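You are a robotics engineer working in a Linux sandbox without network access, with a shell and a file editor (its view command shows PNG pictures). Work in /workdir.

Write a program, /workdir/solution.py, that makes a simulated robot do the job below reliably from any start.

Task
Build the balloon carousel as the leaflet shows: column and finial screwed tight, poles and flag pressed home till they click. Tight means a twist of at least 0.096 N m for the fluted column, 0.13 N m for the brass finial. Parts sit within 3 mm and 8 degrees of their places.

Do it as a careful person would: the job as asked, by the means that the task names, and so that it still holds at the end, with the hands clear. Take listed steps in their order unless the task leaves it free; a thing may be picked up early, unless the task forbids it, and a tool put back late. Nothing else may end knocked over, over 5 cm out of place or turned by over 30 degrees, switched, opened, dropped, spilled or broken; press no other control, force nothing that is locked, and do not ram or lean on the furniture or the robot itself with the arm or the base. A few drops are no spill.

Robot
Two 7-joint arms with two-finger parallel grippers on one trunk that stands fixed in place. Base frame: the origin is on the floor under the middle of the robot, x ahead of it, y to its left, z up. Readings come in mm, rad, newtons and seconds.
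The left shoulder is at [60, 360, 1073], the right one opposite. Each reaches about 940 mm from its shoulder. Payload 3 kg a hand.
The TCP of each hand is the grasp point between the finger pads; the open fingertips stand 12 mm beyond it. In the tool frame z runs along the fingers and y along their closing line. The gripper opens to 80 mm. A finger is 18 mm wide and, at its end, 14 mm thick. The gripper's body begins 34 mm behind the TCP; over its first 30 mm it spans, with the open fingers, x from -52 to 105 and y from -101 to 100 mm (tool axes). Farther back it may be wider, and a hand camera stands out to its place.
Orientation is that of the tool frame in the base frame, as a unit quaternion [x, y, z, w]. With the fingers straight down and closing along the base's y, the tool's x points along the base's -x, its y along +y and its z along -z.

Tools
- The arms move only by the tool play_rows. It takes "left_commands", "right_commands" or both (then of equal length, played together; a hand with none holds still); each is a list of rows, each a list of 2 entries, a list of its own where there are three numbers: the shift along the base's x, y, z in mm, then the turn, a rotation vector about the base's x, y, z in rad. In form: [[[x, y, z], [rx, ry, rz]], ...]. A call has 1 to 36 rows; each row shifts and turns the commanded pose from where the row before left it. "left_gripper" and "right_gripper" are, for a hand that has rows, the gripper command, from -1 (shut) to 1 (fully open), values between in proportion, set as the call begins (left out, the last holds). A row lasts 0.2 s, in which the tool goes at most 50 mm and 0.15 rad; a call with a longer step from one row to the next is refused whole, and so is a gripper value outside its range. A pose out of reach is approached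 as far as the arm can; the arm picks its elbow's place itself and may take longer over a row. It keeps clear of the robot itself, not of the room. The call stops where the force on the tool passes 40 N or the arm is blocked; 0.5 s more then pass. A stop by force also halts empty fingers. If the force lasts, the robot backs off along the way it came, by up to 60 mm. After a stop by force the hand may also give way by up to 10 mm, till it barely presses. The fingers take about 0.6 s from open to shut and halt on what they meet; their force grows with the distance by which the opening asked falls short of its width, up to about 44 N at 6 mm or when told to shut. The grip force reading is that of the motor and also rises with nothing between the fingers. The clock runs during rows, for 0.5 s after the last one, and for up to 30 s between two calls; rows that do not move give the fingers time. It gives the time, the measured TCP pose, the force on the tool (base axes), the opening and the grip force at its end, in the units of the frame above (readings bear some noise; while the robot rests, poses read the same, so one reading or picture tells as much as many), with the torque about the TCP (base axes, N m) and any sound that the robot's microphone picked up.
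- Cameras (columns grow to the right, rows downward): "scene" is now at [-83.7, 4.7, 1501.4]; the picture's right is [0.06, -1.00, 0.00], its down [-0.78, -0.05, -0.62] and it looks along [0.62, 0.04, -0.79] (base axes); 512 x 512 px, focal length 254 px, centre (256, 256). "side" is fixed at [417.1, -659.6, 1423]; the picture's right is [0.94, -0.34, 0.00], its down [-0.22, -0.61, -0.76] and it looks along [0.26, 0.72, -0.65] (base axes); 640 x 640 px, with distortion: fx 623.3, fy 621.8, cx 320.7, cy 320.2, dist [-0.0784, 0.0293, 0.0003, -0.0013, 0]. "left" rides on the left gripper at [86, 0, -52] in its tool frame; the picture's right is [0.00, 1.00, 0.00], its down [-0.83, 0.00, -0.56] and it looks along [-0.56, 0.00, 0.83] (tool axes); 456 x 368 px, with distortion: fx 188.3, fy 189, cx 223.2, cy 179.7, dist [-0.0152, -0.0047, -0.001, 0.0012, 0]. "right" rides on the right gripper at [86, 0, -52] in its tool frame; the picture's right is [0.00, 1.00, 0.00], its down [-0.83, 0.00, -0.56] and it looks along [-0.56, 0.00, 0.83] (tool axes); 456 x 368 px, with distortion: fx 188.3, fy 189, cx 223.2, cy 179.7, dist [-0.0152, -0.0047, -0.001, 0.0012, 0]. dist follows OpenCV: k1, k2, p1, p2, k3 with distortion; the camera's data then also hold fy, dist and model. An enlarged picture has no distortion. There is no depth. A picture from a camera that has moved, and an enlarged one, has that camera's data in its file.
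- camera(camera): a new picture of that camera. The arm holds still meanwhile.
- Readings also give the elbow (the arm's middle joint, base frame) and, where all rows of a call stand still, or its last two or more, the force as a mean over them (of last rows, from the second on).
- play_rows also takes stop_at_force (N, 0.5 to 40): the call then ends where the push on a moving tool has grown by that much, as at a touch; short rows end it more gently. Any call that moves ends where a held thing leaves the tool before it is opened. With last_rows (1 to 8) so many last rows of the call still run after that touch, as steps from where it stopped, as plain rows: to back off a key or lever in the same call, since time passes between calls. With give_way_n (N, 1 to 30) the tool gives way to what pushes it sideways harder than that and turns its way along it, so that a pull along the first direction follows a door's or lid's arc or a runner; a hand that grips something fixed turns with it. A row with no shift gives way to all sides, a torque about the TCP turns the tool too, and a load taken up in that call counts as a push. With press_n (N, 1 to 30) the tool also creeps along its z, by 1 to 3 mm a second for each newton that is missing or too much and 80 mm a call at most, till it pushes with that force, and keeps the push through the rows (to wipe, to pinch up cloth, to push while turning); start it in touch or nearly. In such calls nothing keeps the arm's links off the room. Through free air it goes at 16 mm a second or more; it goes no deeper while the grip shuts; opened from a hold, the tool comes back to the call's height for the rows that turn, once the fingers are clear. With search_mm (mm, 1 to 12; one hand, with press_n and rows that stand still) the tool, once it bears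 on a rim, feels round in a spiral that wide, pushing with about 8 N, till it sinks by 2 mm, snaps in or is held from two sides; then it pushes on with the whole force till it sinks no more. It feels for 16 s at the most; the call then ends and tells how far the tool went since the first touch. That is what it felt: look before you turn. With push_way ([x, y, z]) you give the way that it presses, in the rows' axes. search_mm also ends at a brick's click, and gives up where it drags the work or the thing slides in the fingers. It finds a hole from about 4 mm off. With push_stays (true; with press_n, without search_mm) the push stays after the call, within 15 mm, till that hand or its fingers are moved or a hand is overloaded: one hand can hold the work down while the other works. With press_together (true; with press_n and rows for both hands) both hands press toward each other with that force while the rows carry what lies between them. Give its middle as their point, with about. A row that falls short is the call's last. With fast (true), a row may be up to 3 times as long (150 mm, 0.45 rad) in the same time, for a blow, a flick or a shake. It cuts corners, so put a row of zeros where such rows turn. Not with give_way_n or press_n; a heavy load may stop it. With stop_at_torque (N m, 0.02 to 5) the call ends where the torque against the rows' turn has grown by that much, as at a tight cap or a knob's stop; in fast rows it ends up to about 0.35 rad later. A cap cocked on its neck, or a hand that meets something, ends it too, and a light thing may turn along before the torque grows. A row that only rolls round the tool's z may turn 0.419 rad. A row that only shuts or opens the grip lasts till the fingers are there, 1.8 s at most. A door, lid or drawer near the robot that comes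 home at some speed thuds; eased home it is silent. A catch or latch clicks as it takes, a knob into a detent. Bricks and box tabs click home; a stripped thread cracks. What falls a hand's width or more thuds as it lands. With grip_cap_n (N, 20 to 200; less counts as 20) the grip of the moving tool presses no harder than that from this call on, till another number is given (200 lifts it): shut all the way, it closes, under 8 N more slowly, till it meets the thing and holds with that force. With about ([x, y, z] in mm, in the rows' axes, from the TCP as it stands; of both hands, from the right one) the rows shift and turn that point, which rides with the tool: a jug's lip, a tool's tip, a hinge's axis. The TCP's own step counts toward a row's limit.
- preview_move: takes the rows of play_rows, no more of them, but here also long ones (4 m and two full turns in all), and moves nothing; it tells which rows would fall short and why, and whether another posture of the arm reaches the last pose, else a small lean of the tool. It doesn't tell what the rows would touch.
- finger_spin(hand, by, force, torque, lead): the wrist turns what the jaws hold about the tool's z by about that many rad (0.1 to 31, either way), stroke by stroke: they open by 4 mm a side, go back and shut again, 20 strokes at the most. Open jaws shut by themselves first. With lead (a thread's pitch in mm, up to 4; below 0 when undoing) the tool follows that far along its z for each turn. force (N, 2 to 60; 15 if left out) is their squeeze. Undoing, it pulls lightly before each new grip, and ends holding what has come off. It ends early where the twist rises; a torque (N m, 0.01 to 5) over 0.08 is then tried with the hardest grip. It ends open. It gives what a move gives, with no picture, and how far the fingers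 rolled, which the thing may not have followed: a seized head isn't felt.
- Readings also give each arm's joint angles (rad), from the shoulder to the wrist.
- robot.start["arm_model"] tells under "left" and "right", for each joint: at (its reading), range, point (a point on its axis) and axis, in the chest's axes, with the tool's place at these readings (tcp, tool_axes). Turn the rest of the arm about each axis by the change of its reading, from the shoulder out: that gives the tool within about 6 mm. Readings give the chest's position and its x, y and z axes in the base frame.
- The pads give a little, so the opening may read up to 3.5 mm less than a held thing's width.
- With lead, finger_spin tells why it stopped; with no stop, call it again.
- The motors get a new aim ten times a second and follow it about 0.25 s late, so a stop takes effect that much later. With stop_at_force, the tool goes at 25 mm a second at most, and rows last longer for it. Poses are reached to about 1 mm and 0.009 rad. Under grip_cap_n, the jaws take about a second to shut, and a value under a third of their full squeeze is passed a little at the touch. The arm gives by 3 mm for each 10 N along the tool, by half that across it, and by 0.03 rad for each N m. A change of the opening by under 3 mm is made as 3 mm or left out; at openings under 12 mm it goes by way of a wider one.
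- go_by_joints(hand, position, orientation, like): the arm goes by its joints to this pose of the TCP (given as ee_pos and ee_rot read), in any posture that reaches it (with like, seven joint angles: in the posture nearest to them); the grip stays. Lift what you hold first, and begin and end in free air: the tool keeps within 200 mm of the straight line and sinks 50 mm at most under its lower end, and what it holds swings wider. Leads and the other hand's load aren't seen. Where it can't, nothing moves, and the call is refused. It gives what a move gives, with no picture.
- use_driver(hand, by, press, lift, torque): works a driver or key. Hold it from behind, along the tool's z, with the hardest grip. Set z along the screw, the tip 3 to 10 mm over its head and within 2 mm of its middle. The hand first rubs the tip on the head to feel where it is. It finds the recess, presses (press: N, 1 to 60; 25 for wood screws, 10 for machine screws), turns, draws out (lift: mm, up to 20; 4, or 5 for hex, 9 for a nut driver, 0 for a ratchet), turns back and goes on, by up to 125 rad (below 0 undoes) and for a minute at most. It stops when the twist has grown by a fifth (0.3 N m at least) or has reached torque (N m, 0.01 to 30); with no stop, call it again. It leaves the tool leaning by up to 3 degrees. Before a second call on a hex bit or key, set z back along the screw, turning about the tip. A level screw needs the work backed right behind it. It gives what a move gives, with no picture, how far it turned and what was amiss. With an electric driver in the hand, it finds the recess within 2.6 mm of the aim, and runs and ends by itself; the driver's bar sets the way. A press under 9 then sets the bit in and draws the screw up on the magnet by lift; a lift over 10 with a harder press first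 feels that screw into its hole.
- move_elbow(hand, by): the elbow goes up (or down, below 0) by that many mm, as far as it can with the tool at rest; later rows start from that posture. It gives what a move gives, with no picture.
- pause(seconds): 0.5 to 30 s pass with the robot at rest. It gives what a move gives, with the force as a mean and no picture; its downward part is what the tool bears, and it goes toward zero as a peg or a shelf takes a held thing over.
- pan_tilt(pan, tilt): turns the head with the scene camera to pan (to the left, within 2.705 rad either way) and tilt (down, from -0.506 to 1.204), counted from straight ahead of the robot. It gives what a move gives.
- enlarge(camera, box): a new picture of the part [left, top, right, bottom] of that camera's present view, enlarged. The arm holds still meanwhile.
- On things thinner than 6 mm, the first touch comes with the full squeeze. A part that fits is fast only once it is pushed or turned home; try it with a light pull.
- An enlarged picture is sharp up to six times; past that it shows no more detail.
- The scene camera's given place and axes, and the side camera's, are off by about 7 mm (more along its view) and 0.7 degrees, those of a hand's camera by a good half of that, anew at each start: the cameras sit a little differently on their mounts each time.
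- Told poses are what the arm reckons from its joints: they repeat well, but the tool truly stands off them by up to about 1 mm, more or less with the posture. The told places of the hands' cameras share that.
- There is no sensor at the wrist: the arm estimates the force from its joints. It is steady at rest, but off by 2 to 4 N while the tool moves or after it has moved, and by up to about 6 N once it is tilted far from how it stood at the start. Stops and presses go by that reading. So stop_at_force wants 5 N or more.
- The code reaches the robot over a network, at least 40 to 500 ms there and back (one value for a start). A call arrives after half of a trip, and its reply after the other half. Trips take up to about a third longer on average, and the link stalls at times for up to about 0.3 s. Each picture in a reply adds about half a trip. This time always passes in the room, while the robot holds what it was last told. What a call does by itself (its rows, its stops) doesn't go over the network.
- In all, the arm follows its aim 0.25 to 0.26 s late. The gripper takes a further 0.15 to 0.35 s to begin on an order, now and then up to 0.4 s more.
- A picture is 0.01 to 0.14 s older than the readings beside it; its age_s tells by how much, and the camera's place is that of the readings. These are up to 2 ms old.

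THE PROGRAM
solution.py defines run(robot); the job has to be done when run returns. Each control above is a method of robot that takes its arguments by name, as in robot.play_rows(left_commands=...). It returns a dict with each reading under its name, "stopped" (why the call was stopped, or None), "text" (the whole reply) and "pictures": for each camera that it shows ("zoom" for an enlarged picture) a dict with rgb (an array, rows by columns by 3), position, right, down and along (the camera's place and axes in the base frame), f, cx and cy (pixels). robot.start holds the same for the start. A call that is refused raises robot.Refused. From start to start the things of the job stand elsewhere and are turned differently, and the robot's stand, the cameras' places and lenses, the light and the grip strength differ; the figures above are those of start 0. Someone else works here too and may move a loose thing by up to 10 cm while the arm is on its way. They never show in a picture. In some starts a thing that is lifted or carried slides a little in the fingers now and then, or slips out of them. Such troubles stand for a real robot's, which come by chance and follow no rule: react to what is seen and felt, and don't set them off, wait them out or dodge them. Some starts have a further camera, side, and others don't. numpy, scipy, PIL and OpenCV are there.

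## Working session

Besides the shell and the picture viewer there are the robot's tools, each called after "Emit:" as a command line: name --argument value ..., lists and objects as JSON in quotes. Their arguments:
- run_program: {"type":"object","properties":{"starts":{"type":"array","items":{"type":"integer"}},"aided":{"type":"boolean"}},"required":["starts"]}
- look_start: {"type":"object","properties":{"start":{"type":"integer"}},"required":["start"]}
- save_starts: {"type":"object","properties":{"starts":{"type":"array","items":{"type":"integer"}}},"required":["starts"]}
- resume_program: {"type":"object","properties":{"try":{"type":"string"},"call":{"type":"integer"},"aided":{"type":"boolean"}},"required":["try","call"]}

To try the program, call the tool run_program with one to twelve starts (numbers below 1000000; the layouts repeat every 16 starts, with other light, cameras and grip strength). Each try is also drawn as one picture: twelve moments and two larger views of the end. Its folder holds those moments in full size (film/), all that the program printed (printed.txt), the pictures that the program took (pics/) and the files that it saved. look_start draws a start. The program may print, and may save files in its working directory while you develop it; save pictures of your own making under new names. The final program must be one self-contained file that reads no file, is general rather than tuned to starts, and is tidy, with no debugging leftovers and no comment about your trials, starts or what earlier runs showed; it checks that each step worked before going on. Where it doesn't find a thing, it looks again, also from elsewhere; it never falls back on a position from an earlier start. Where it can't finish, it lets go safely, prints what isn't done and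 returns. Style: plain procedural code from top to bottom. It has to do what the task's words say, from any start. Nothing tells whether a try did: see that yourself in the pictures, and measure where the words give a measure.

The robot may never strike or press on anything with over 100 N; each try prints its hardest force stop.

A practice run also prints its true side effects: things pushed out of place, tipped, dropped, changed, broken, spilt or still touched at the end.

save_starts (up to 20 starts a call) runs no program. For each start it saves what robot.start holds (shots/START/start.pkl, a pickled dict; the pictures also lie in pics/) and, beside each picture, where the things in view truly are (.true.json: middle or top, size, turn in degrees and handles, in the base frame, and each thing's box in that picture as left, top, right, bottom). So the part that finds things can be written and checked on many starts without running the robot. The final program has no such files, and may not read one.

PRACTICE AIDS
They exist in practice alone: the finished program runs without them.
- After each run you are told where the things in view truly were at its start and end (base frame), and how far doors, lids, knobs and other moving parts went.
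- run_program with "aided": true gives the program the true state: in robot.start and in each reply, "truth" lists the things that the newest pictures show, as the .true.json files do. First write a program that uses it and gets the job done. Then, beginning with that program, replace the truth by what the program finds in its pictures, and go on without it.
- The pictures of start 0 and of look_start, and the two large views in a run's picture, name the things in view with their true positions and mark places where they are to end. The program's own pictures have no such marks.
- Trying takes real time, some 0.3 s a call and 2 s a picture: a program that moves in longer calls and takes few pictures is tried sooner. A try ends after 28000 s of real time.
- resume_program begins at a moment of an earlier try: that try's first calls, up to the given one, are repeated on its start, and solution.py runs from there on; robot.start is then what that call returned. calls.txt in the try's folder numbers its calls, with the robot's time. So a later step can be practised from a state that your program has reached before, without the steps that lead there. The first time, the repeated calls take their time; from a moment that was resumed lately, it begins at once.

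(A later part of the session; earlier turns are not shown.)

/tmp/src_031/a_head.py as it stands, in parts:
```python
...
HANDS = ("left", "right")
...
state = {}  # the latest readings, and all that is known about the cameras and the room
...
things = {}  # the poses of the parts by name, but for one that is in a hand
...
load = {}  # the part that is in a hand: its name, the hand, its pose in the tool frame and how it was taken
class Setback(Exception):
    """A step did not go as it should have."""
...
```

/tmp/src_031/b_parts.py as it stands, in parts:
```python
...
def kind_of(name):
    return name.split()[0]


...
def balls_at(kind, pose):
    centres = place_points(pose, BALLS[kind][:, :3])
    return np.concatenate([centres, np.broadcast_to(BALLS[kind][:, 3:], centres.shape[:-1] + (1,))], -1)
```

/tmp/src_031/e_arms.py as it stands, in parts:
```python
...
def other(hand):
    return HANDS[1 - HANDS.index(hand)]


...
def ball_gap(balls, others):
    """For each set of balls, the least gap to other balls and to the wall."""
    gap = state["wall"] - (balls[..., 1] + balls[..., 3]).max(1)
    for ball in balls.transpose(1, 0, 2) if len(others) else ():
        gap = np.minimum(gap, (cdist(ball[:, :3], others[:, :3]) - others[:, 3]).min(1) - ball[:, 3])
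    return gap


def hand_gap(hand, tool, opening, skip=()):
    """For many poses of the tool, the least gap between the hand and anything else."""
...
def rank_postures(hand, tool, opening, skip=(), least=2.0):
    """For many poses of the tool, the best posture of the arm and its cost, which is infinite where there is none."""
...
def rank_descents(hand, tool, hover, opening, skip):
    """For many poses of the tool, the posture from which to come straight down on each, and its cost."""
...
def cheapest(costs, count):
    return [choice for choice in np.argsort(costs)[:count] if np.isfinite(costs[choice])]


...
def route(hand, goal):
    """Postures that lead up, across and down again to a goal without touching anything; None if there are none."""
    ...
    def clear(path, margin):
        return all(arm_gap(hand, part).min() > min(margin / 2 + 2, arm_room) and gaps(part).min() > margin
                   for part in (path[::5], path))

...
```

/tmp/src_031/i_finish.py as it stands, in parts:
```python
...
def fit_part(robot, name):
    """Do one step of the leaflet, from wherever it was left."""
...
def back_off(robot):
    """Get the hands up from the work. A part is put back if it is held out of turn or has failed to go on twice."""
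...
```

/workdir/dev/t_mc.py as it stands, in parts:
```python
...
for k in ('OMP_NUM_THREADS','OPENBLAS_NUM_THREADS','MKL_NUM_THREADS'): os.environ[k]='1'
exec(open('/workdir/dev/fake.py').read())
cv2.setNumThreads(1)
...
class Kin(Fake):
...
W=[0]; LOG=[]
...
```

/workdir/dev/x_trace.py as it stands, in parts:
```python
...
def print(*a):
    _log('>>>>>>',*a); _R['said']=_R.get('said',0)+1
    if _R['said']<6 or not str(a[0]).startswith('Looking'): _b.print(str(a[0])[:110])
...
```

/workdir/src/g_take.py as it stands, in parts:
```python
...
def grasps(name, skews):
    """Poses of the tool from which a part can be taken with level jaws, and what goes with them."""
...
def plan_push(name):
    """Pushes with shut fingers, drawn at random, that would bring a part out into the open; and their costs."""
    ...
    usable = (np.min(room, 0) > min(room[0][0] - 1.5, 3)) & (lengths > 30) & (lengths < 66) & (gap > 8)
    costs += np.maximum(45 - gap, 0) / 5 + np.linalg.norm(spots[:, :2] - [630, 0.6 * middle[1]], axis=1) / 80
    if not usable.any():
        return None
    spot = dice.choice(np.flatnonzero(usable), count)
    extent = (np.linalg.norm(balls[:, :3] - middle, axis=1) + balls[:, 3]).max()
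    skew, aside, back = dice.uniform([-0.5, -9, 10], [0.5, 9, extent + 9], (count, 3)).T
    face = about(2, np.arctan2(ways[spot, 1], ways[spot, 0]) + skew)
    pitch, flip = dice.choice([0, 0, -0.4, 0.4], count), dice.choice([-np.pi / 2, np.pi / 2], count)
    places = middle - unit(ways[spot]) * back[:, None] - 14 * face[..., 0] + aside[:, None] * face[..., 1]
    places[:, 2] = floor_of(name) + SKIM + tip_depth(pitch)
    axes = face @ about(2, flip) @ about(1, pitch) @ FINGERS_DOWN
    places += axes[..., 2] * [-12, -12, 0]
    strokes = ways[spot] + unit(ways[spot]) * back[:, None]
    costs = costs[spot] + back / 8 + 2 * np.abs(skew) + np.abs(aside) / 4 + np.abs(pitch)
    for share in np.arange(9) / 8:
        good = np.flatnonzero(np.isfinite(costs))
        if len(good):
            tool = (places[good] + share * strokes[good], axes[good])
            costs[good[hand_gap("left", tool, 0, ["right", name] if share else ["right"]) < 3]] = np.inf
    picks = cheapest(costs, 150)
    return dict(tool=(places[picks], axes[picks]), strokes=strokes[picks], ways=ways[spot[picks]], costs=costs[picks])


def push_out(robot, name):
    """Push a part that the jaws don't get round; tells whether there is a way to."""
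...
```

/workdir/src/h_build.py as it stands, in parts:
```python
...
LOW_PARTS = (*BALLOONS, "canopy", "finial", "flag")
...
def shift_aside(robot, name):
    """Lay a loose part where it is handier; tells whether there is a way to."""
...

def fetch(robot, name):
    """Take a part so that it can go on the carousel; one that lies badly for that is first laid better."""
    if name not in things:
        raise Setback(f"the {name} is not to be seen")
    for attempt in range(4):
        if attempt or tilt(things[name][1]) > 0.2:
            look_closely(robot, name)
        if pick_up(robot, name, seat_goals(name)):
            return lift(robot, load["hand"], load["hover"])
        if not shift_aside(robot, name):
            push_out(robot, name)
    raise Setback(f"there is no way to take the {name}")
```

View /tmp/d.png

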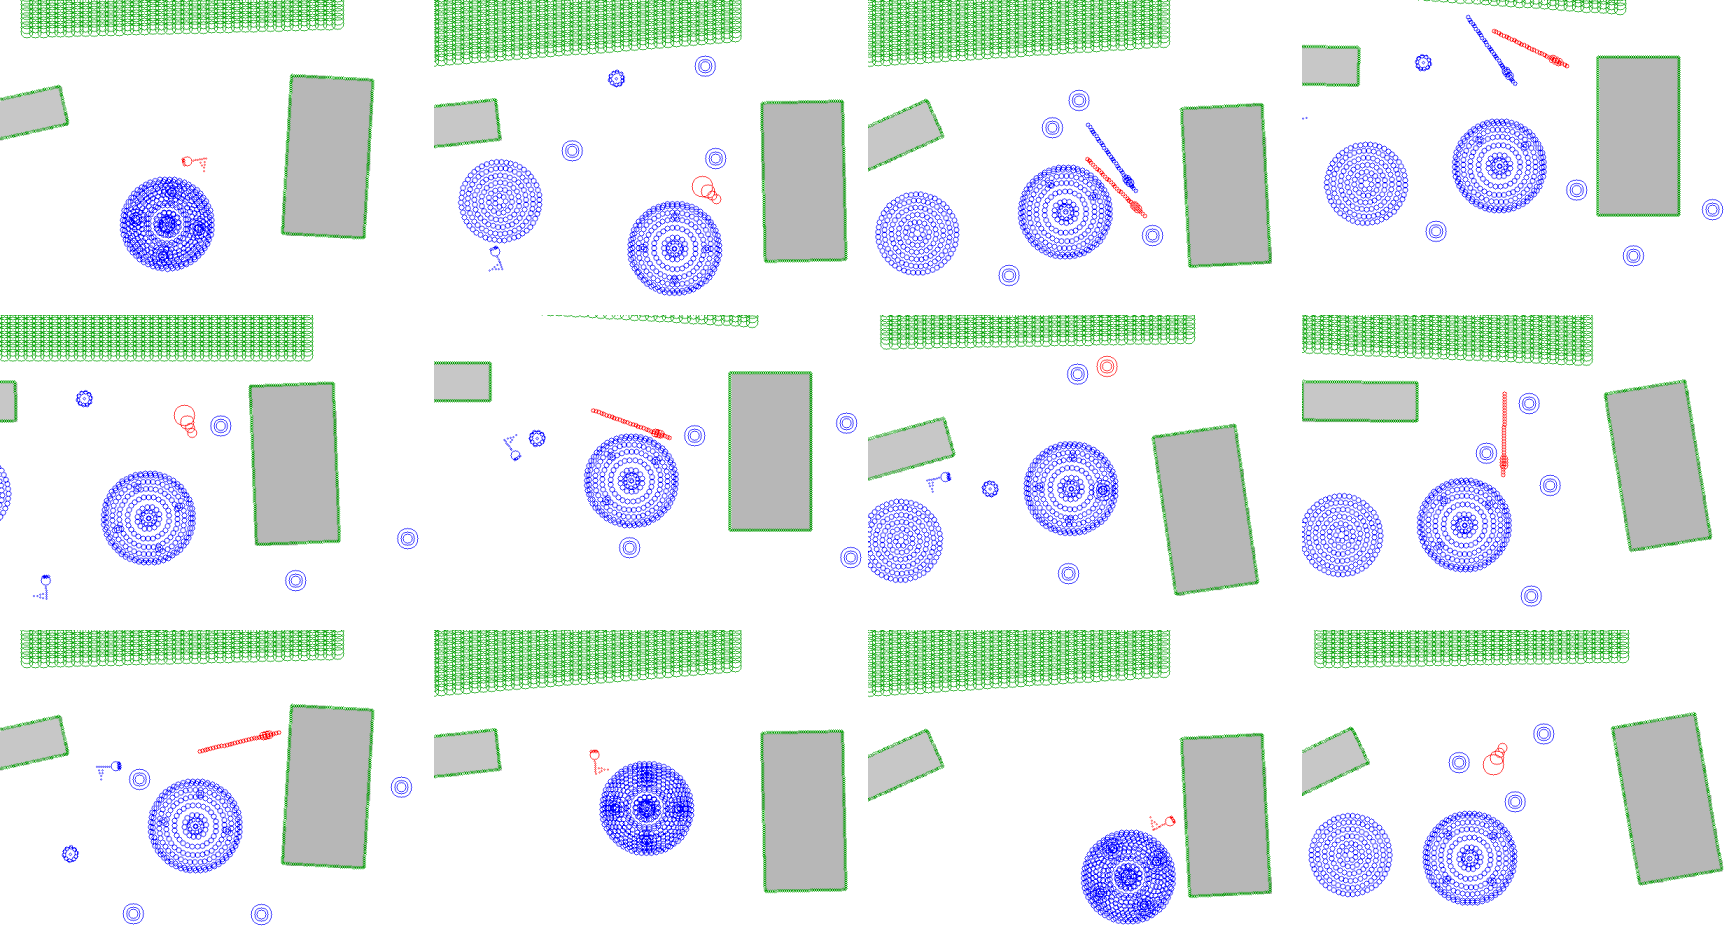

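```bash
cd /workdir; python3 - <<'EOF'
import sys
sys.path.insert(0,'/workdir/dev'); from ed import Ed
with Ed('src/g_take.py') as e:
    e.rep("dice.choice([0, 0, -0.4, 0.4], count)","dice.choice([0, 0, -0.4, 0.4, -0.8, 0.8], count)")
with Ed('src/h_build.py') as e:
    e.rep("""def fetch(robot, name):""",'''def make_room(robot, name):
    """Lay aside the nearest of the loose parts that hem one in; tells whether there is one to lay aside."""
    balls = balls_at(kind_of(name), things[name])
    gaps = {near: ball_gap(balls_at(kind_of(near), things[near])[None], balls)[0] for near in LOW_PARTS
            if near in things and near not in (name, *seats)}
    return any(shift_aside(robot, near) for near in sorted(gaps, key=gaps.get) if gaps[near] < 70)


def fetch(robot, name):''')
    e.rep("""        if not shift_aside(robot, name):
            push_out(robot, name)
    raise Setback(f"there is no way to take the {name}")""","""        if not (shift_aside(robot, name) or make_room(robot, name) or push_out(robot, name)):
            break
    raise Setback(f"there is no way to take the {name}")""")
EOF
python3 dev/build.py; cat > /tmp/f.py <<'EOF'
import sys; seeds=sys.argv[1:]; sys.argv=sys.argv[:1]
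exec(open('/workdir/dev/t_mc.py').read())
def load_fail(seed):
    n,name,st,ar,th,se,lo=pickle.load(open(f'/tmp/keep/mcfail_{seed}.pkl','rb'))
    for a,b in ((state,st),(arms,ar),(things,th),(seats,se),(load,lo)): a.clear(); a.update(b)
    return name
def job(seed):
    name=load_fail(seed); LOG.clear(); W[0]=0; r=Kin(state['reading']); r.say=False; state['doubt']=0.; ok=False
    for k in range(3):
        try:
            if k: back_off(r)
            fit_part(r,name); ok=True; break
        except Setback as ex: LOG.append('!! '+str(ex)); state['doubt']+=.7
    return seed,name,ok,' ; '.join(LOG)[:500]
from multiprocessing import Pool
with Pool(2) as p:
    for o in p.imap(job,seeds): print(*o,flush=True)
EOF
python3 /tmp/f.py 101 102 104 106 110 112 116 118 119 120 122 123
```

```text
2208 lines
101 flag False shift_aside flag [718.  10.] z-81 t92 False ; push_out flag [718.  10.] z-81 t92 False ; !! there is no way to take the flag ; shift_aside flag [718.  10.] z-81 t92 False ; push_out flag [718.  10.] z-81 t92 False ; !! there is no way to take the flag ; shift_aside flag [718.  10.] z-81 t92 False ; push_out flag [718.  10.] z-81 t92 False ; !! there is no way to take the flag
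102 balloon red True shift_aside balloon red [ 661. -139.] z48 t77 False ; shift_aside balloon blue [ 724. -133.] z0 t0 True ; shift_aside balloon red [ 661. -139.] z48 t77 False ; push_out balloon red [ 661. -139.] z48 t77 True ; shift_aside balloon red [ 661. -173.] z48 t77 True
104 pole 3 False shift_aside pole 3 [ 639. -128.] z45 t92 False ; shift_aside balloon yellow [ 614. -137.] z0 t0 True ; shift_aside pole 3 [ 639. -128.] z45 t92 False ; shift_aside finial [832. 379.] z0 t0 True ; shift_aside pole 3 [ 639. -128.] z45 t92 False ; shift_aside balloon blue [767.   6.] z0 t0 True ; shift_aside pole 3 [ 639. -128.] z45 t92 False ; shift_aside balloon yellow [ 570. -142.] z128 t0 True ; !! there is no way to take the pole 3 ; shift_aside pole 3 [ 639. -128.] z45 t92 False ; shift_aside
106 pole 3 False shift_aside pole 3 [ 854. -111.] z64 t92 False ; push_out pole 3 [ 854. -111.] z64 t92 False ; !! there is no way to take the pole 3 ; shift_aside pole 3 [ 854. -111.] z64 t92 False ; push_out pole 3 [ 854. -111.] z64 t92 False ; !! there is no way to take the pole 3 ; shift_aside pole 3 [ 854. -111.] z64 t92 False ; push_out pole 3 [ 854. -111.] z64 t92 False ; !! there is no way to take the pole 3
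110 balloon red False shift_aside balloon red [776.  -7.] z24 t77 False ; shift_aside balloon green [792. -45.] z0 t0 True ; shift_aside balloon red [776.  -7.] z24 t77 False ; push_out balloon red [776.  -7.] z24 t77 False ; !! there is no way to take the balloon red ; shift_aside balloon red [776.  -7.] z24 t77 False ; push_out balloon red [776.  -7.] z24 t77 False ; !! there is no way to take the balloon red ; shift_aside balloon red [776.  -7.] z24 t77 False ; push_out balloon red [776.  -7.] z24 t77 False ; !! t
112 pole 4 False shift_aside pole 4 [774. -70.] z70 t92 False ; shift_aside balloon yellow [ 777. -102.] z0 t0 True ; shift_aside pole 4 [774. -70.] z70 t92 False ; push_out pole 4 [774. -70.] z70 t92 False ; !! there is no way to take the pole 4 ; shift_aside pole 4 [774. -70.] z70 t92 False ; push_out pole 4 [774. -70.] z70 t92 False ; !! there is no way to take the pole 4 ; shift_aside pole 4 [774. -70.] z70 t92 False ; push_out pole 4 [774. -70.] z70 t92 False ; !! there is no way to take the pole 4
116 balloon blue False shift_aside balloon blue [876. -72.] z0 t0 False ; shift_aside balloon green [866. -29.] z0 t0 False ; push_out balloon blue [876. -72.] z0 t0 False ; !! there is no way to take the balloon blue ; shift_aside balloon blue [876. -72.] z0 t0 False ; shift_aside balloon green [866. -29.] z0 t0 False ; push_out balloon blue [876. -72.] z0 t0 False ; !! there is no way to take the balloon blue ; shift_aside balloon blue [876. -72.] z0 t0 False ; shift_aside balloon green [866. -29.] z0 t0 False ; pus
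118 pole 4 True shift_aside pole 4 [718. -18.] z-1 t92 False ; shift_aside balloon green [752.   7.] z0 t0 True ; shift_aside pole 4 [718. -18.] z-1 t92 True
119 pole 4 False shift_aside pole 4 [ 804. -131.] z103 t92 True ; shift_aside pole 4 [ 804. -128.] z103 t92 True ; shift_aside pole 4 [ 804. -136.] z103 t92 True ; shift_aside pole 4 [ 804. -131.] z103 t92 True ; !! there is no way to take the pole 4 ; shift_aside pole 4 [ 804. -128.] z103 t92 True ; shift_aside pole 4 [ 804. -136.] z103 t92 True ; shift_aside pole 4 [ 804. -131.] z103 t92 True ; shift_aside pole 4 [ 804. -128.] z103 t92 True ; !! there is no way to take the pole 4 ; shift_aside pole 4 [ 804. -1
120 flag False shift_aside flag [778.  41.] z-176 t92 False ; push_out flag [778.  41.] z-176 t92 False ; !! there is no way to take the flag ; shift_aside flag [778.  41.] z-176 t92 False ; push_out flag [778.  41.] z-176 t92 False ; !! there is no way to take the flag ; shift_aside flag [778.  41.] z-176 t92 False ; push_out flag [778.  41.] z-176 t92 False ; !! there is no way to take the flag
122 flag False shift_aside flag [ 680. -167.] z118 t92 False ; push_out flag [ 680. -167.] z118 t92 False ; !! there is no way to take the flag ; shift_aside flag [ 680. -167.] z118 t92 False ; push_out flag [ 680. -167.] z118 t92 False ; !! there is no way to take the flag ; shift_aside flag [ 680. -167.] z118 t92 False ; push_out flag [ 680. -167.] z118 t92 False ; !! there is no way to take the flag
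123 balloon red True shift_aside balloon red [788. -19.] z153 t77 False ; shift_aside balloon green [760.  45.] z0 t0 True ; shift_aside balloon red [788. -19.] z153 t77 True
```

```bash
cd /workdir; cat > /tmp/g.py <<'EOF'
import sys; seeds=sys.argv[1:]; sys.argv=sys.argv[:1]
exec(open('/workdir/dev/t_mc.py').read())
def load_fail(seed):
    n,name,st,ar,th,se,lo=pickle.load(open(f'/tmp/keep/mcfail_{seed}.pkl','rb'))
    for a,b in ((state,st),(arms,ar),(things,th),(seats,se),(load,lo)): a.clear(); a.update(b)
    return name
def why(tool,opening,hover,skip=[]):
    for h in HANDS:
        sk=[other(h),*skip]
        g=hand_gap(h,tool,opening,sk); c=rank_postures(h,tool,opening,sk)[1]; c2=rank_descents(h,tool,hover,opening,sk)[1]
        ag=globals()['arm_gap']; globals()['arm_gap']=lambda h,j,s=():np.full(len(j),40.); c0=rank_postures(h,tool,opening,sk)[1]; globals()['arm_gap']=ag
        print('    ',h,'n',len(g),'gap max',g.max().round(1),(g>2).sum(),'ik',np.isfinite(c0).sum(),'postures',np.isfinite(c).sum(),'descents',np.isfinite(c2).sum())
for seed in seeds:
    name=load_fail(seed); p=things[name][0]; print(seed,name,p.round(),'base',things['base'][0].round(),{n:q[0][:2].round().tolist() for n,q in things.items() if n not in seats and n not in(name,'base') and np.linalg.norm(q[0]-p)<120})
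    if seed=='110': things.pop('balloon green')
    w=grasps(name,np.arange(-3,5)*0.4 if 'balloon' in name else np.arange(-2,3)*.4); why(w['tool'],w['opening'],w['hover'])
    P=plan_push(name)
    if P and len(P['costs']): print('   push'); why(P['tool'],0,w['hover'])
    else: print('   no push',P is None)
EOF
python3 /tmp/g.py 101 106 110 112 116 120 122
```

```text
101 flag [718.  10. 728.] base [630.  31. 721.] {}
     left n 90 gap max 2.2 1 ik 0 postures 0 descents 0
     right n 90 gap max 2.2 1 ik 1 postures 1 descents 0
   push
     left n 150 gap max 4.8 150 ik 0 postures 0 descents 0
     right n 150 gap max 4.8 150 ik 9 postures 9 descents 9
106 pole 3 [ 854. -111.  726.] base [713. -12. 719.] {'pole 4': [828.0, -36.0]}
     left n 270 gap max 3.2 3 ik 0 postures 0 descents 0
     right n 270 gap max 3.2 3 ik 0 postures 0 descents 0
   push
     left n 12 gap max 3.2 12 ik 0 postures 0 descents 0
     right n 12 gap max 3.2 12 ik 0 postures 0 descents 0
110 balloon red [776.  -7. 726.] base [660.  58. 720.] {'balloon green': [792.0, -45.0]}
     left n 144 gap max 3.2 24 ik 5 postures 0 descents 0
     right n 144 gap max 3.2 24 ik 4 postures 0 descents 0
   push
     left n 150 gap max 3.2 150 ik 46 postures 7 descents 7
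     right n 150 gap max 3.2 150 ik 14 postures 12 descents 12
112 pole 4 [774. -70. 726.] base [713. -12. 720.] {'balloon yellow': [777.0, -102.0]}
     left n 270 gap max 3.2 11 ik 0 postures 0 descents 0
     right n 270 gap max 3.2 11 ik 0 postures 0 descents 0
   no push False
116 balloon blue [876. -72. 720.] base [702. -20. 720.] {'balloon green': [866.0, -29.0]}
     left n 216 gap max 4.3 2 ik 0 postures 0 descents 0
     right n 216 gap max 4.3 2 ik 0 postures 0 descents 0
   no push False
120 flag [778.  41. 727.] base [695. -34. 718.] {}
     left n 90 gap max 3.2 3 ik 1 postures 0 descents 0
     right n 90 gap max 3.2 3 ik 0 postures 0 descents 0
   push
     left n 44 gap max 3.2 44 ik 12 postures 9 descents 5
     right n 44 gap max 3.2 44 ik 0 postures 0 descents 0
122 flag [ 680. -167.  726.] base [ 597. -102.  719.] {}
     left n 90 gap max 0.0 0 ik 0 postures 0 descents 0
     right n 90 gap max 0.0 0 ik 0 postures 0 descents 0
   no push False
```

```bash
cd /workdir; python3 - <<'EOF'
import sys
sys.path.insert(0,'/workdir/dev'); from ed import Ed
with Ed('src/g_take.py') as e:
    e.rep("picks = cheapest(costs, 150)","picks = cheapest(costs, 600)")
with Ed('src/h_build.py') as e:
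    e.rep("""    balls = balls_at(kind_of(name), things[name])
    gaps = {near: ball_gap(balls_at(kind_of(near), things[near])[None], balls)[0] for near in LOW_PARTS
            if near in things and near not in (name, *seats)}
    return any(shift_aside(robot, near) for near in sorted(gaps, key=gaps.get) if gaps[near] < 70)
""","""    centres = {near: balls_at(kind_of(near), pose)[:, :2] for near, pose in things.items() if near not in seats}
    gaps = {near: cdist(centres[near], centres[name]).min() for near in LOW_PARTS if near in centres and near != name}
    return any(shift_aside(robot, near) for near in sorted(gaps, key=gaps.get) if gaps[near] < 85)
""")
EOF
python3 dev/build.py; python3 /tmp/f.py 101 102 104 110 112 118 120 123 | cut -c1-400; python3 dev/lint.py
```

```text
2207 lines
101 flag False shift_aside flag [718.  10.] z-81 t92 False ; push_out flag [718.  10.] z-81 t92 False ; !! there is no way to take the flag ; shift_aside flag [718.  10.] z-81 t92 False ; push_out flag [718.  10.] z-81 t92 False ; !! there is no way to take the flag ; shift_aside flag [718.  10.] z-81 t92 False ; push_out flag [718.  10.] z-81 t92 False ; !! there is no way to take the flag
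102 balloon red True shift_aside balloon red [ 661. -139.] z48 t77 False ; shift_aside balloon blue [ 724. -133.] z0 t0 True ; shift_aside balloon red [ 661. -139.] z48 t77 False ; push_out balloon red [ 661. -139.] z48 t77 True ; shift_aside balloon red [ 661. -173.] z48 t77 True
104 pole 3 False shift_aside pole 3 [ 639. -128.] z45 t92 False ; shift_aside balloon yellow [ 614. -137.] z0 t0 True ; shift_aside pole 3 [ 639. -128.] z45 t92 False ; shift_aside balloon blue [767.   6.] z0 t0 True ; shift_aside pole 3 [ 639. -128.] z45 t92 False ; shift_aside balloon yellow [ 570. -142.] z128 t0 True ; shift_aside pole 3 [ 639. -128.] z45 t92 False ; shift_aside balloon yellow 
110 balloon red False shift_aside balloon red [776.  -7.] z24 t77 False ; shift_aside balloon green [792. -45.] z0 t0 True ; shift_aside balloon red [776.  -7.] z24 t77 False ; push_out balloon red [776.  -7.] z24 t77 False ; !! there is no way to take the balloon red ; shift_aside balloon red [776.  -7.] z24 t77 False ; push_out balloon red [776.  -7.] z24 t77 False ; !! there is no way to take t
112 pole 4 False shift_aside pole 4 [774. -70.] z70 t92 False ; shift_aside balloon yellow [ 777. -102.] z0 t0 True ; shift_aside pole 4 [774. -70.] z70 t92 False ; shift_aside finial [774. 123.] z0 t0 True ; shift_aside pole 4 [774. -70.] z70 t92 False ; push_out pole 4 [774. -70.] z70 t92 False ; !! there is no way to take the pole 4 ; shift_aside pole 4 [774. -70.] z70 t92 False ; push_out pole
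118 pole 4 True shift_aside pole 4 [718. -18.] z-1 t92 False ; shift_aside balloon green [752.   7.] z0 t0 True ; shift_aside pole 4 [718. -18.] z-1 t92 True
120 flag False shift_aside flag [778.  41.] z-176 t92 False ; push_out flag [778.  41.] z-176 t92 False ; !! there is no way to take the flag ; shift_aside flag [778.  41.] z-176 t92 False ; push_out flag [778.  41.] z-176 t92 False ; !! there is no way to take the flag ; shift_aside flag [778.  41.] z-176 t92 False ; push_out flag [778.  41.] z-176 t92 False ; !! there is no way to take the flag
123 balloon red True shift_aside balloon red [788. -19.] z153 t77 False ; shift_aside balloon green [760.  45.] z0 t0 True ; shift_aside balloon red [788. -19.] z153 t77 True
shadows kind in length_of
shadows kind in radius_of
shadows kind in key_of
shadows kind in radius_at
shadows _ in radius_at
shadows kind in lowest
shadows _ in lowest
shadows kind in make_balls
shadows r in make_balls
shadows z in make_balls
shadows x in make_balls
shadows kind in balls_at
unused local image in gradients
unused local grain in gradients
shadows kind in outline
shadows x in outline
shadows y in outline
shadows z in outline
shadows r in outline
shadows x in add_circle
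shadows y in add_circle
shadows z in add_circle
shadows r in add_circle
shadows lower in shows
shadows kind in behind_solid
shadows kind in visible
shadows kind in seen_edges
shadows kind in match_edges
unused local spots in match_edges
shadows at in match_edges
shadows kind in slide
shadows _ in slide
shadows kind in spin
shadows kind in fit
unused local bodies in fit
unused local key in fit
shadows _ in mark_sight
shadows _ in map_room
shadows kind in drop_of
shadows other in drop_of
shadows kind in attitudes
shadows spin in attitudes
shadows kind in guesses
shadows _ in guesses
unused local place in views_of
shadows kind in settle_pose
shadows _ in settle_pose
shadows _ in base_turn
shadows _ in solve_joints
shadows _ in route
shadows lift in route
unused local middle in survey
unused local middle in scan
unused local around in settle_in
shadows kind in grasps
shadows _ in steer
shadows kind in locate
shadows _ in pick_up
shadows kind in fit_load
unused local spread in fit_load
shadows _ in genexpr
unused local skip in free_spots
shadows kind in spare_goals
unused local others in plan_push
shadows _ in push_out
shadows kind in out_of_reach
shadows kind in seat_goals
shadows _ in seat_goals
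shadows kind in look_at_tip
shadows at in genexpr
shadows kind in gauge
shadows kind in put_on
shadows _ in put_on
unused local name in make_room
unused local centres in make_room
shadows _ in come_down_on
shadows _ in run_down
shadows _ in press_home
shadows kind in fit_part
unused {'_', 'make_balls'}
long 166 122
long 580 121
long 675 124
long 848 121
long 937 121
long 1164 121
long 1259 121
long 1428 121
long 1664 124
long 2033 121
```

```bash
cd /workdir; cat >> /tmp/g.py <<'EOF'
    if P and len(P['costs']):
        (pl,ax)=P['tool']
        for h in HANDS:
            j,c=rank_descents(h,(pl,ax),w['hover'],0,[other(h)]); e=rank_descents(h,(pl+P['strokes'],ax),w['hover'],0,[other(h),name])[1]
            good=np.flatnonzero(np.isfinite(c)); print('    end',h,len(good),np.isfinite(e[good]).sum(),P['strokes'][good][:4].round().tolist())
            for i in np.flatnonzero(np.isfinite(c+e))[:3]: state['reading']=dict(state['reading']); state['reading'][h+'_opening']=0; print('      route',route(h,j[i]) is not None)
EOF
python3 /tmp/g.py 101 110 120
```

```text
101 flag [718.  10. 728.] base [630.  31. 721.] {}
     left n 90 gap max 2.2 1 ik 0 postures 0 descents 0
     right n 90 gap max 2.2 1 ik 1 postures 1 descents 0
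   push
     left n 150 gap max 4.8 150 ik 0 postures 0 descents 0
     right n 150 gap max 4.8 150 ik 9 postures 9 descents 9
    end left 0 0 []
    end right 9 0 [[31.0, 93.0, -0.0], [32.0, 80.0, -0.0], [33.0, 81.0, -0.0], [31.0, 93.0, -0.0]]
110 balloon red [776.  -7. 726.] base [660.  58. 720.] {'balloon green': [792.0, -45.0]}
     left n 144 gap max 3.2 24 ik 5 postures 0 descents 0
     right n 144 gap max 3.2 24 ik 4 postures 0 descents 0
   push
     left n 281 gap max 3.2 281 ik 78 postures 9 descents 9
     right n 281 gap max 3.2 281 ik 57 postures 49 descents 49
    end left 9 0 [[17.0, -84.0, -0.0], [18.0, -71.0, -0.0], [17.0, -70.0, -0.0], [29.0, -87.0, -0.0]]
    end right 49 0 [[0.0, 79.0, -0.0], [0.0, 83.0, -0.0], [0.0, 80.0, -0.0], [16.0, 64.0, -0.0]]
120 flag [778.  41. 727.] base [695. -34. 718.] {}
     left n 90 gap max 3.2 3 ik 1 postures 0 descents 0
     right n 90 gap max 3.2 3 ik 0 postures 0 descents 0
   push
     left n 44 gap max 3.2 44 ik 12 postures 9 descents 5
     right n 44 gap max 3.2 44 ik 0 postures 0 descents 0
    end left 5 0 [[31.0, -47.0, -0.0], [32.0, -48.0, -0.0], [35.0, -52.0, -0.0], [28.0, -57.0, -0.0]]
    end right 0 0 []
```

```bash
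cd /workdir; cat src/c_vision.py
```

```text
# ---------------------------------------------------------------- pictures

def make_view(hand, picture, opening):
    """A picture with its camera's pose and the pose of the tool that carries the camera."""
    axes = turn(turn_vector(np.stack([picture["right"], picture["down"], picture["along"]], 1)))
    told = (np.array(picture["position"], float), axes)
    return dict(hand=hand, rgb=picture["rgb"], f=picture["f"], told=told, opening=opening,
                centre=np.array([picture["cx"], picture["cy"]]) - 0.5,
                tool=compose(told, invert((CAMERA_AT, CAMERA_AXES))))


def camera_pose(view, offset=None):
    """Where the camera truly is: its told pose, corrected by how it sits on its mount."""
    offset = state["offset"][view["hand"]] if offset is None else offset
    return compose(view["told"], (offset[:3], turn(offset[3:])))


def project(view, points, offset=None):
    """Pixels and depths of points."""
    eye, axes = camera_pose(view, offset)
    seen = (points - eye) @ axes
    depth = np.maximum(seen[..., 2], 1.0)
    return seen[..., :2] / depth[..., None] * view["f"] + view["centre"], depth


def in_frame(view, pixels, border=3):
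    height, width = view["rgb"].shape[:2]
    return ((pixels > border) & (pixels < [width - 1 - border, height - 1 - border])).all(-1)


def lookup(image, pixels):
    """Values at the nearest pixels."""
    column = np.clip(np.rint(pixels[..., 0]), 0, image.shape[1] - 1).astype(int)
    row = np.clip(np.rint(pixels[..., 1]), 0, image.shape[0] - 1).astype(int)
    return image[row, column]


def balance_white(views):
    """The table is grey and fills most of these pictures: its colour gives the camera's cast."""
    pixels = np.concatenate([view["rgb"][::4, ::4].reshape(-1, 3) for view in views]) + 1.0
    chroma = np.log(pixels[:, [0, 2]] / pixels[:, [1]])
    counts, reds, blues = np.histogram2d(*chroma.T, bins=100, range=[(-0.5, 0.5)] * 2)
    counts = ndimage.gaussian_filter(counts, 1.2)
    peaks = np.argwhere((counts == ndimage.maximum_filter(counts, 5)) & (counts > 0.35 * counts.max()))
    red, blue = peaks[np.argmax(peaks[:, 1] - peaks[:, 0])]  # walls and paper are warmer than the table
    grey = np.linalg.norm(chroma - [reds[red] + 0.005, blues[blue] + 0.005], axis=1) < 0.04
    return np.median(pixels[grey], 0)


def balanced(view, blur):
    return cv2.GaussianBlur((view["rgb"] / state["white"][view["hand"]]).astype(np.float32), (0, 0), blur)


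def colour_mask(view, colour):
    """The pixels of a view that have a named colour."""
    if "colours" not in view:
        hue, strength, light = cv2.split(cv2.cvtColor(balanced(view, 0.7), cv2.COLOR_RGB2HSV))
        hue = (hue + 60) % 360 - 60

        def having(low, high, least, most=1.1):
            return (hue > low) & (hue < high) & (strength > least) & (strength < most)

        view["colours"] = dict(
            table=(strength < 0.05) & (light > 0.3), cream=having(15, 75, 0.055, 0.3) & (light > 0.35),
            red=having(-16, 5, 0.3), mahogany=having(5, 18, 0.2), wood=having(27, 36, 0.4, 0.68),
            brass=having(24, 52, 0.58) | having(37, 52, 0.48), yellow=having(38, 52, 0.47),
            green=having(108, 150, 0.22), teal=having(160, 198, 0.2), blue=having(207, 236, 0.25),
            tinted=strength > 0.3)
    return view["colours"][colour]


def gradients(view):
    """Slopes of the picture's three colours along its rows and columns, in units of its grain."""
    if "slopes" not in view:
        image = np.log(balanced(view, 1.0) + 0.2)
        slopes = [cv2.Sobel(image, cv2.CV_32F, *order, ksize=3) / 8 for order in ((1, 0), (0, 1))]
        grain = np.percentile(np.sqrt((slopes[0] ** 2 + slopes[1] ** 2).sum(2)), 30)
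        view["slopes"] = [slope / (0.012 + 2 * grain) for slope in slopes]
    return view["slopes"]


def edge_strength(right, down, normal):
    """How much of an edge with this normal the slopes show."""
    across = right * normal[..., :1] + down * normal[..., 1:]
    along = right * normal[..., 1:] - down * normal[..., :1]
    return np.maximum(np.sqrt((across ** 2).sum(-1)) - 1.2 * np.sqrt((along ** 2).sum(-1)), 0)


def edge_maps(view):
    """For each pixel and twelve directions, how surely an edge runs there."""
    if "edges" not in view:
        right, down = gradients(view)
        xx, xy, yy = (right * right).sum(2), (right * down).sum(2), (down * down).sum(2)
        maps = []
        for angle in np.arange(12) * np.pi / 12:
            c, s = float(np.cos(angle)), float(np.sin(angle))
            across = np.abs(c * c * xx + 2 * c * s * xy + s * s * yy)
            strength = np.maximum(np.sqrt(across) - 1.5 * np.sqrt(np.abs(xx + yy - across)), 0)
            maps.append((255 * strength / (strength + 1)).astype(np.uint8))
        view["edges"] = np.stack(maps, 2)
    return view["edges"]


# ---------------------------------------------------------------- what a part looks like

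def outline(kind, eye, spacing):
    """Points and directions of the lines that a part shows to an eye, all in the part's frame."""
    shape = SHAPES[kind]
    radius, height, drawn = np.array(shape["profile"], float).T
    step_r, step_z = np.diff(radius), np.diff(height)
    distance, bearing = np.hypot(eye[0], eye[1]), np.arctan2(eye[1], eye[0])
    points, ways = [], []

    def add_line(start, end):
        count = int(round(np.linalg.norm(end - start) / spacing))
        share = (np.arange(count)[:, None] + 0.5) / max(count, 1)
        points.append(start + share * (end - start))
        ways.append(np.tile(unit(end - start), (count, 1)))

    def add_circle(x, y, z, r, keep):
        rim = ring(r, z, max(12, int(2 * np.pi * r / min(spacing, 0.6 * r))))
        rim = rim[keep(rim[:, :2] @ eye[:2] / r)]
        points.append(rim + [x, y, 0])
        ways.append(np.cross(UP, rim) / r)

    def faces_eye(i, toward):
        return step_z[i] * (toward - radius[i]) - step_r[i] * (eye[2] - height[i]) > 0

    for i in range(1, len(radius) - 1):
        convex = step_r[i - 1] * step_z[i] - step_z[i - 1] * step_r[i] > 0

        def shows(toward):
            lower, upper = faces_eye(i - 1, toward), faces_eye(i, toward)
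            return ((lower != upper) & convex) | (lower & upper & bool(drawn[i]))

        add_circle(0, 0, height[i], radius[i], shows)
        if step_z[i] > 0:
            cosine = (radius[i] + step_r[i] / step_z[i] * (eye[2] - height[i])) / max(distance, 1e-6)
            for side in (-1, 1) if abs(cosine) < 1 else ():
                angle = bearing + side * np.arccos(cosine)
                out = np.array([np.cos(angle), np.sin(angle), 0])
                add_line(radius[i] * out + height[i] * UP, radius[i + 1] * out + height[i + 1] * UP)
    for x, y, z, r, way in shape["circles"]:
        if way * (eye[2] - z) > 0.25 * np.linalg.norm(eye):
            add_circle(x, y, z, r, lambda toward: np.ones(len(toward), bool))
    if kind == "flag":
        add_line(PENNANT[0], PENNANT[1])
        add_line(PENNANT[1], PENNANT[2])
    points, ways = np.concatenate(points), np.concatenate(ways)
    free = ~behind_solid(kind, eye, points, -0.3)
    return points[free], ways[free]


def behind_solid(kind, eye, points, margin):
    """Which points a part hides from an eye, all in the part's frame."""
    rays = eye - points
    flat = np.maximum((rays[:, :2] ** 2).sum(1), 1e-6)
    nearest = -(points[:, :2] * rays[:, :2]).sum(1) / flat
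    half = (radius_of(kind) + 1) / np.sqrt(flat)
    ends = np.sort((np.array([0, length_of(kind)]) - points[:, 2:]) / (rays[:, 2:] + 1e-9), 1)
    first = np.clip(np.maximum(nearest - half, ends[:, 0]), 0.6 / np.linalg.norm(rays, axis=1), 1)
    last = np.clip(np.minimum(nearest + half, ends[:, 1]), first, 1)
    shares = np.concatenate([np.linspace(first, last, 20, axis=1), np.clip(nearest, first, last)[:, None]], 1)
    path = points[:, None] + shares[..., None] * rays[:, None]
    return (np.hypot(path[..., 0], path[..., 1]) < radius_at(kind, path[..., 2]) + margin).any(1)


def hand_boxes(opening):
    """The hand as boxes in the tool frame, each as its lowest and its highest corner."""
    gap = opening / 2
    boxes = [((-9, gap, -10), (9, gap + 14, 12)), ((-10.5, gap + 3, -34), (10.5, gap + 27, -10))]
    boxes += [((a[0], -b[1], a[2]), (b[0], -a[1], b[2])) for a, b in boxes]
    boxes += [((-20, -102, -60), (20, 102, -34)), ((-31, -102, -100), (31, 102, -52)),
              ((-53, -30, -84), (-20, 30, -45)), ((20, -9, -92), (90, 9, -58)), ((76, -14, -82), (114, 14, -44))]
    return np.array(boxes, float)


def behind_fingers(tool, opening, eye, points):
    """Which points the hand hides from its own camera."""
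    start, rays = (eye - tool[0]) @ tool[1], (points - eye) @ tool[1]
    boxes = hand_boxes(opening)[:5] + [[-1, -0.8, -1], [1, 0.8, 1]]
    shares = (boxes - start) / (rays[..., None, None, :] + 1e-9)
    enter, leave = shares.min(-2).max(-1), shares.max(-2).min(-1)
    return ((enter < leave) & (enter < 1) & (leave > 0)).any(-1)


def visible(view, points, skip=()):
    """Which points neither the hand, a board nor another known part hides."""
    eye = camera_pose(view)[0]
    free = ~behind_fingers(view["tool"], view["opening"], eye, points) & (points[:, 2] > ground(points) - 2)
    rays = unit(points - eye)
    for name, (place, axes) in things.items():
        kind = kind_of(name)
        middle = place + axes[:, 2] * length_of(kind) / 2 - eye
        bound = np.hypot(length_of(kind) / 2, radius_of(kind))
        near = free & (middle @ middle - (rays @ middle) ** 2 < bound ** 2)
        if name not in skip and near.any():
            margin = -0.3 if kind in ("base", "canopy") else 0.5
            free[near] = ~behind_solid(kind, (eye - place) @ axes, (points[near] - place) @ axes, margin)
    return free


def seen_edges(view, kind, pose, skip):
    """The edges that a part at a pose would show in a view: points, pixels, normals and pixels per mm."""
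    eye = (camera_pose(view)[0] - pose[0]) @ pose[1]
    spacing = {"base": 2.5, "canopy": 2.5, "column": 1.6, "pole": 1.5, "balloon": 1.1}.get(kind, 0.7)
    points, ways = outline(kind, eye, min(spacing, 4 * np.linalg.norm(eye - key_of(kind)) / view["f"]))
    points, ways = place_points(pose, points), ways @ pose[1].T
    pixels, depth = project(view, points)
    along = unit(project(view, points + 0.1 * ways)[0] - pixels)
    keep = in_frame(view, pixels)
    keep[keep] = visible(view, points[keep], skip)
    return points[keep], pixels[keep], along[keep][:, ::-1] * [1, -1], view["f"] / depth[keep]


def match_edges(view, kind, pose, skip, reach):
    """Each expected edge point with the nearest edge in the picture, looked for within a reach."""
    points, pixels, normals, scale = seen_edges(view, kind, pose, skip)
    if len(points) < 8:
        return None
    span = max(2.0, reach * float(scale.mean()))
    steps = np.arange(-int(span) - 2, int(span) + 3)
    spots = (pixels[:, None] + steps[:, None] * normals[:, None]).astype(np.float32)
    right, down = [cv2.remap(slope, spots, None, cv2.INTER_LINEAR) for slope in gradients(view)]
    strength = edge_strength(right, down, normals[:, None])
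    before, at, after = strength[:, :-2], strength[:, 1:-1], strength[:, 2:]
    sure = at ** 2 / (at ** 2 + 1) * ((at >= before) & (at > after))
    best = (np.arange(len(points)), (sure * np.sqrt(at) ** 0.5 * np.exp(-(steps[1:-1] / span) ** 2)).argmax(1))
    bend = np.minimum(before[best] - 2 * at[best] + after[best], -1e-6)
    miss = steps[1:-1][best[1]] + np.clip((before[best] - after[best]) / (2 * bend), -0.5, 0.5)
    return dict(view=view, points=points, normals=normals, scale=scale, sure=sure[best], miss=miss / scale,
                aim=(pixels * normals).sum(1) + miss, grain=np.hypot(0.5 / scale, 0.15))


def surety(finding):
    """A finding is a pose and how sure it is."""
    return finding[1]


def slide(views, kind, pose, skip, ways, reach):
    """Shift a pose along two directions to where its edges best meet the pictures'; also tell how well they do."""
    step = reach / 14
    shifts = grid(*[np.arange(-14, 15) * step] * 2) @ ways
    total, count = np.zeros(len(shifts)), 20
    for view in views:
        points, _, normals, scale = seen_edges(view, kind, pose, skip)
        if len(points) >= 8:
            size = 2 * int(0.5 * step * scale.mean()) + 1
            layer = np.rint(np.arctan2(normals[:, 1], normals[:, 0]) * 12 / np.pi).astype(int) % 12
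            pixels = np.rint(project(view, points + shifts[:, None])[0]).astype(int)
            pixels = np.clip(pixels, 0, np.array(view["rgb"].shape[1::-1]) - 1)
            low, high = pixels.min((0, 1)), pixels.max((0, 1)) + 1
            maps = cv2.dilate(edge_maps(view)[low[1]:high[1], low[0]:high[0]], np.ones((size, size), np.uint8))
            total += maps[pixels[..., 1] - low[1], pixels[..., 0] - low[0], layer].sum(1) / 255
            count += len(points)
    total = total / count - 0.02 * np.linalg.norm(shifts, axis=1) / reach
    return (pose[0] + shifts[total.argmax()], pose[1]), total.max()


def spin(views, kind, pose):
    """Turn a part about its own axis to where the pictures show its telltale colour, if they show it at all."""
    colour, points, face = TELLTALES[kind]
    angles = np.linspace(-1, 1, 181) * (np.pi / 4 if kind == "canopy" else np.pi)
    poses, score = (pose[0], pose[1] @ about(2, angles)), -0.03 * np.abs(angles)
    for view in views:
        share = lookup(colour_mask(view, colour), project(view, place_points(poses, points))[0]).mean(-1)
        if share.max() > 0.4:
            score += (share - 0.3) * (0.15 + np.abs(poses[1][..., face] @ unit(camera_pose(view)[0] - pose[0])))
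    return pose[0], poses[1][score.argmax()]


def fit(views, kind, pose, skip, spread, frame=LEVEL, pivot=None, reaches=(2.5, 1.5, 1.0, 0.6, 0.4), riders=()):
    """Fit a part's edges, and those of any parts that ride on it, to the pictures' edges.

    The spread tells how far the part may shift along and turn about the axes of a frame, at a pivot on its own axis.
    Returns the pose and the share of its edges that the pictures bear out.
    """
    if kind in TELLTALES:
        pose = spin(views, kind, pose)
    middle = UP * (key_of(kind) if pivot is None else pivot)
    place, axes = pose[0] + pose[1] @ middle, pose[1]
    stiffness = np.diag(1 / np.asarray(spread, float) ** 2)
    moved, support = np.zeros(6), 0.0
    for reach in reaches:
        now = (place - axes @ middle, axes)
        bodies = [(kind, now, skip)] + [(kind_of(name), compose(now, seat), [name]) for name, seat in riders]
        found = [match_edges(view, *body, reach) for view in views for body in bodies]
        found = [match for match in found if match]
        if not found:
            return pose, 0.0
        slopes = []
        for match in found:
            eye, camera = camera_pose(match["view"])
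            seen = (match["points"] - eye) @ camera
            normal = match["normals"]
            pull = np.column_stack([normal, -(normal * seen[:, :2]).sum(1) / seen[:, 2]]) @ camera.T
            slopes.append(np.concatenate([pull @ frame, np.cross(match["points"] - place, pull) @ frame], 1))
        slopes = np.concatenate(slopes)
        miss, sure, grain = [np.concatenate([match[key] for match in found]) for key in ("miss", "sure", "grain")]
        change = np.zeros(6)
        for width in (0.8 * reach, 0.5 * reach, 0.3 * reach, 0.3 * reach):
            left = miss - slopes @ change
            weight = sure / (1 + left ** 2 / (width ** 2 + grain ** 2)) ** 2 / grain ** 2 * 25 * len(found) / len(miss)
            change = np.linalg.solve((slopes.T * weight) @ slopes + stiffness,
                                     (slopes.T * weight) @ miss - stiffness @ moved)
        support = float(np.mean(sure * np.exp(-((miss - slopes @ change) / (2.5 * grain)) ** 2)))
        moved += change
        place, axes = place + frame @ change[:3], turn(frame @ change[3:]) @ axes
    return (place - axes @ middle, axes), support
```

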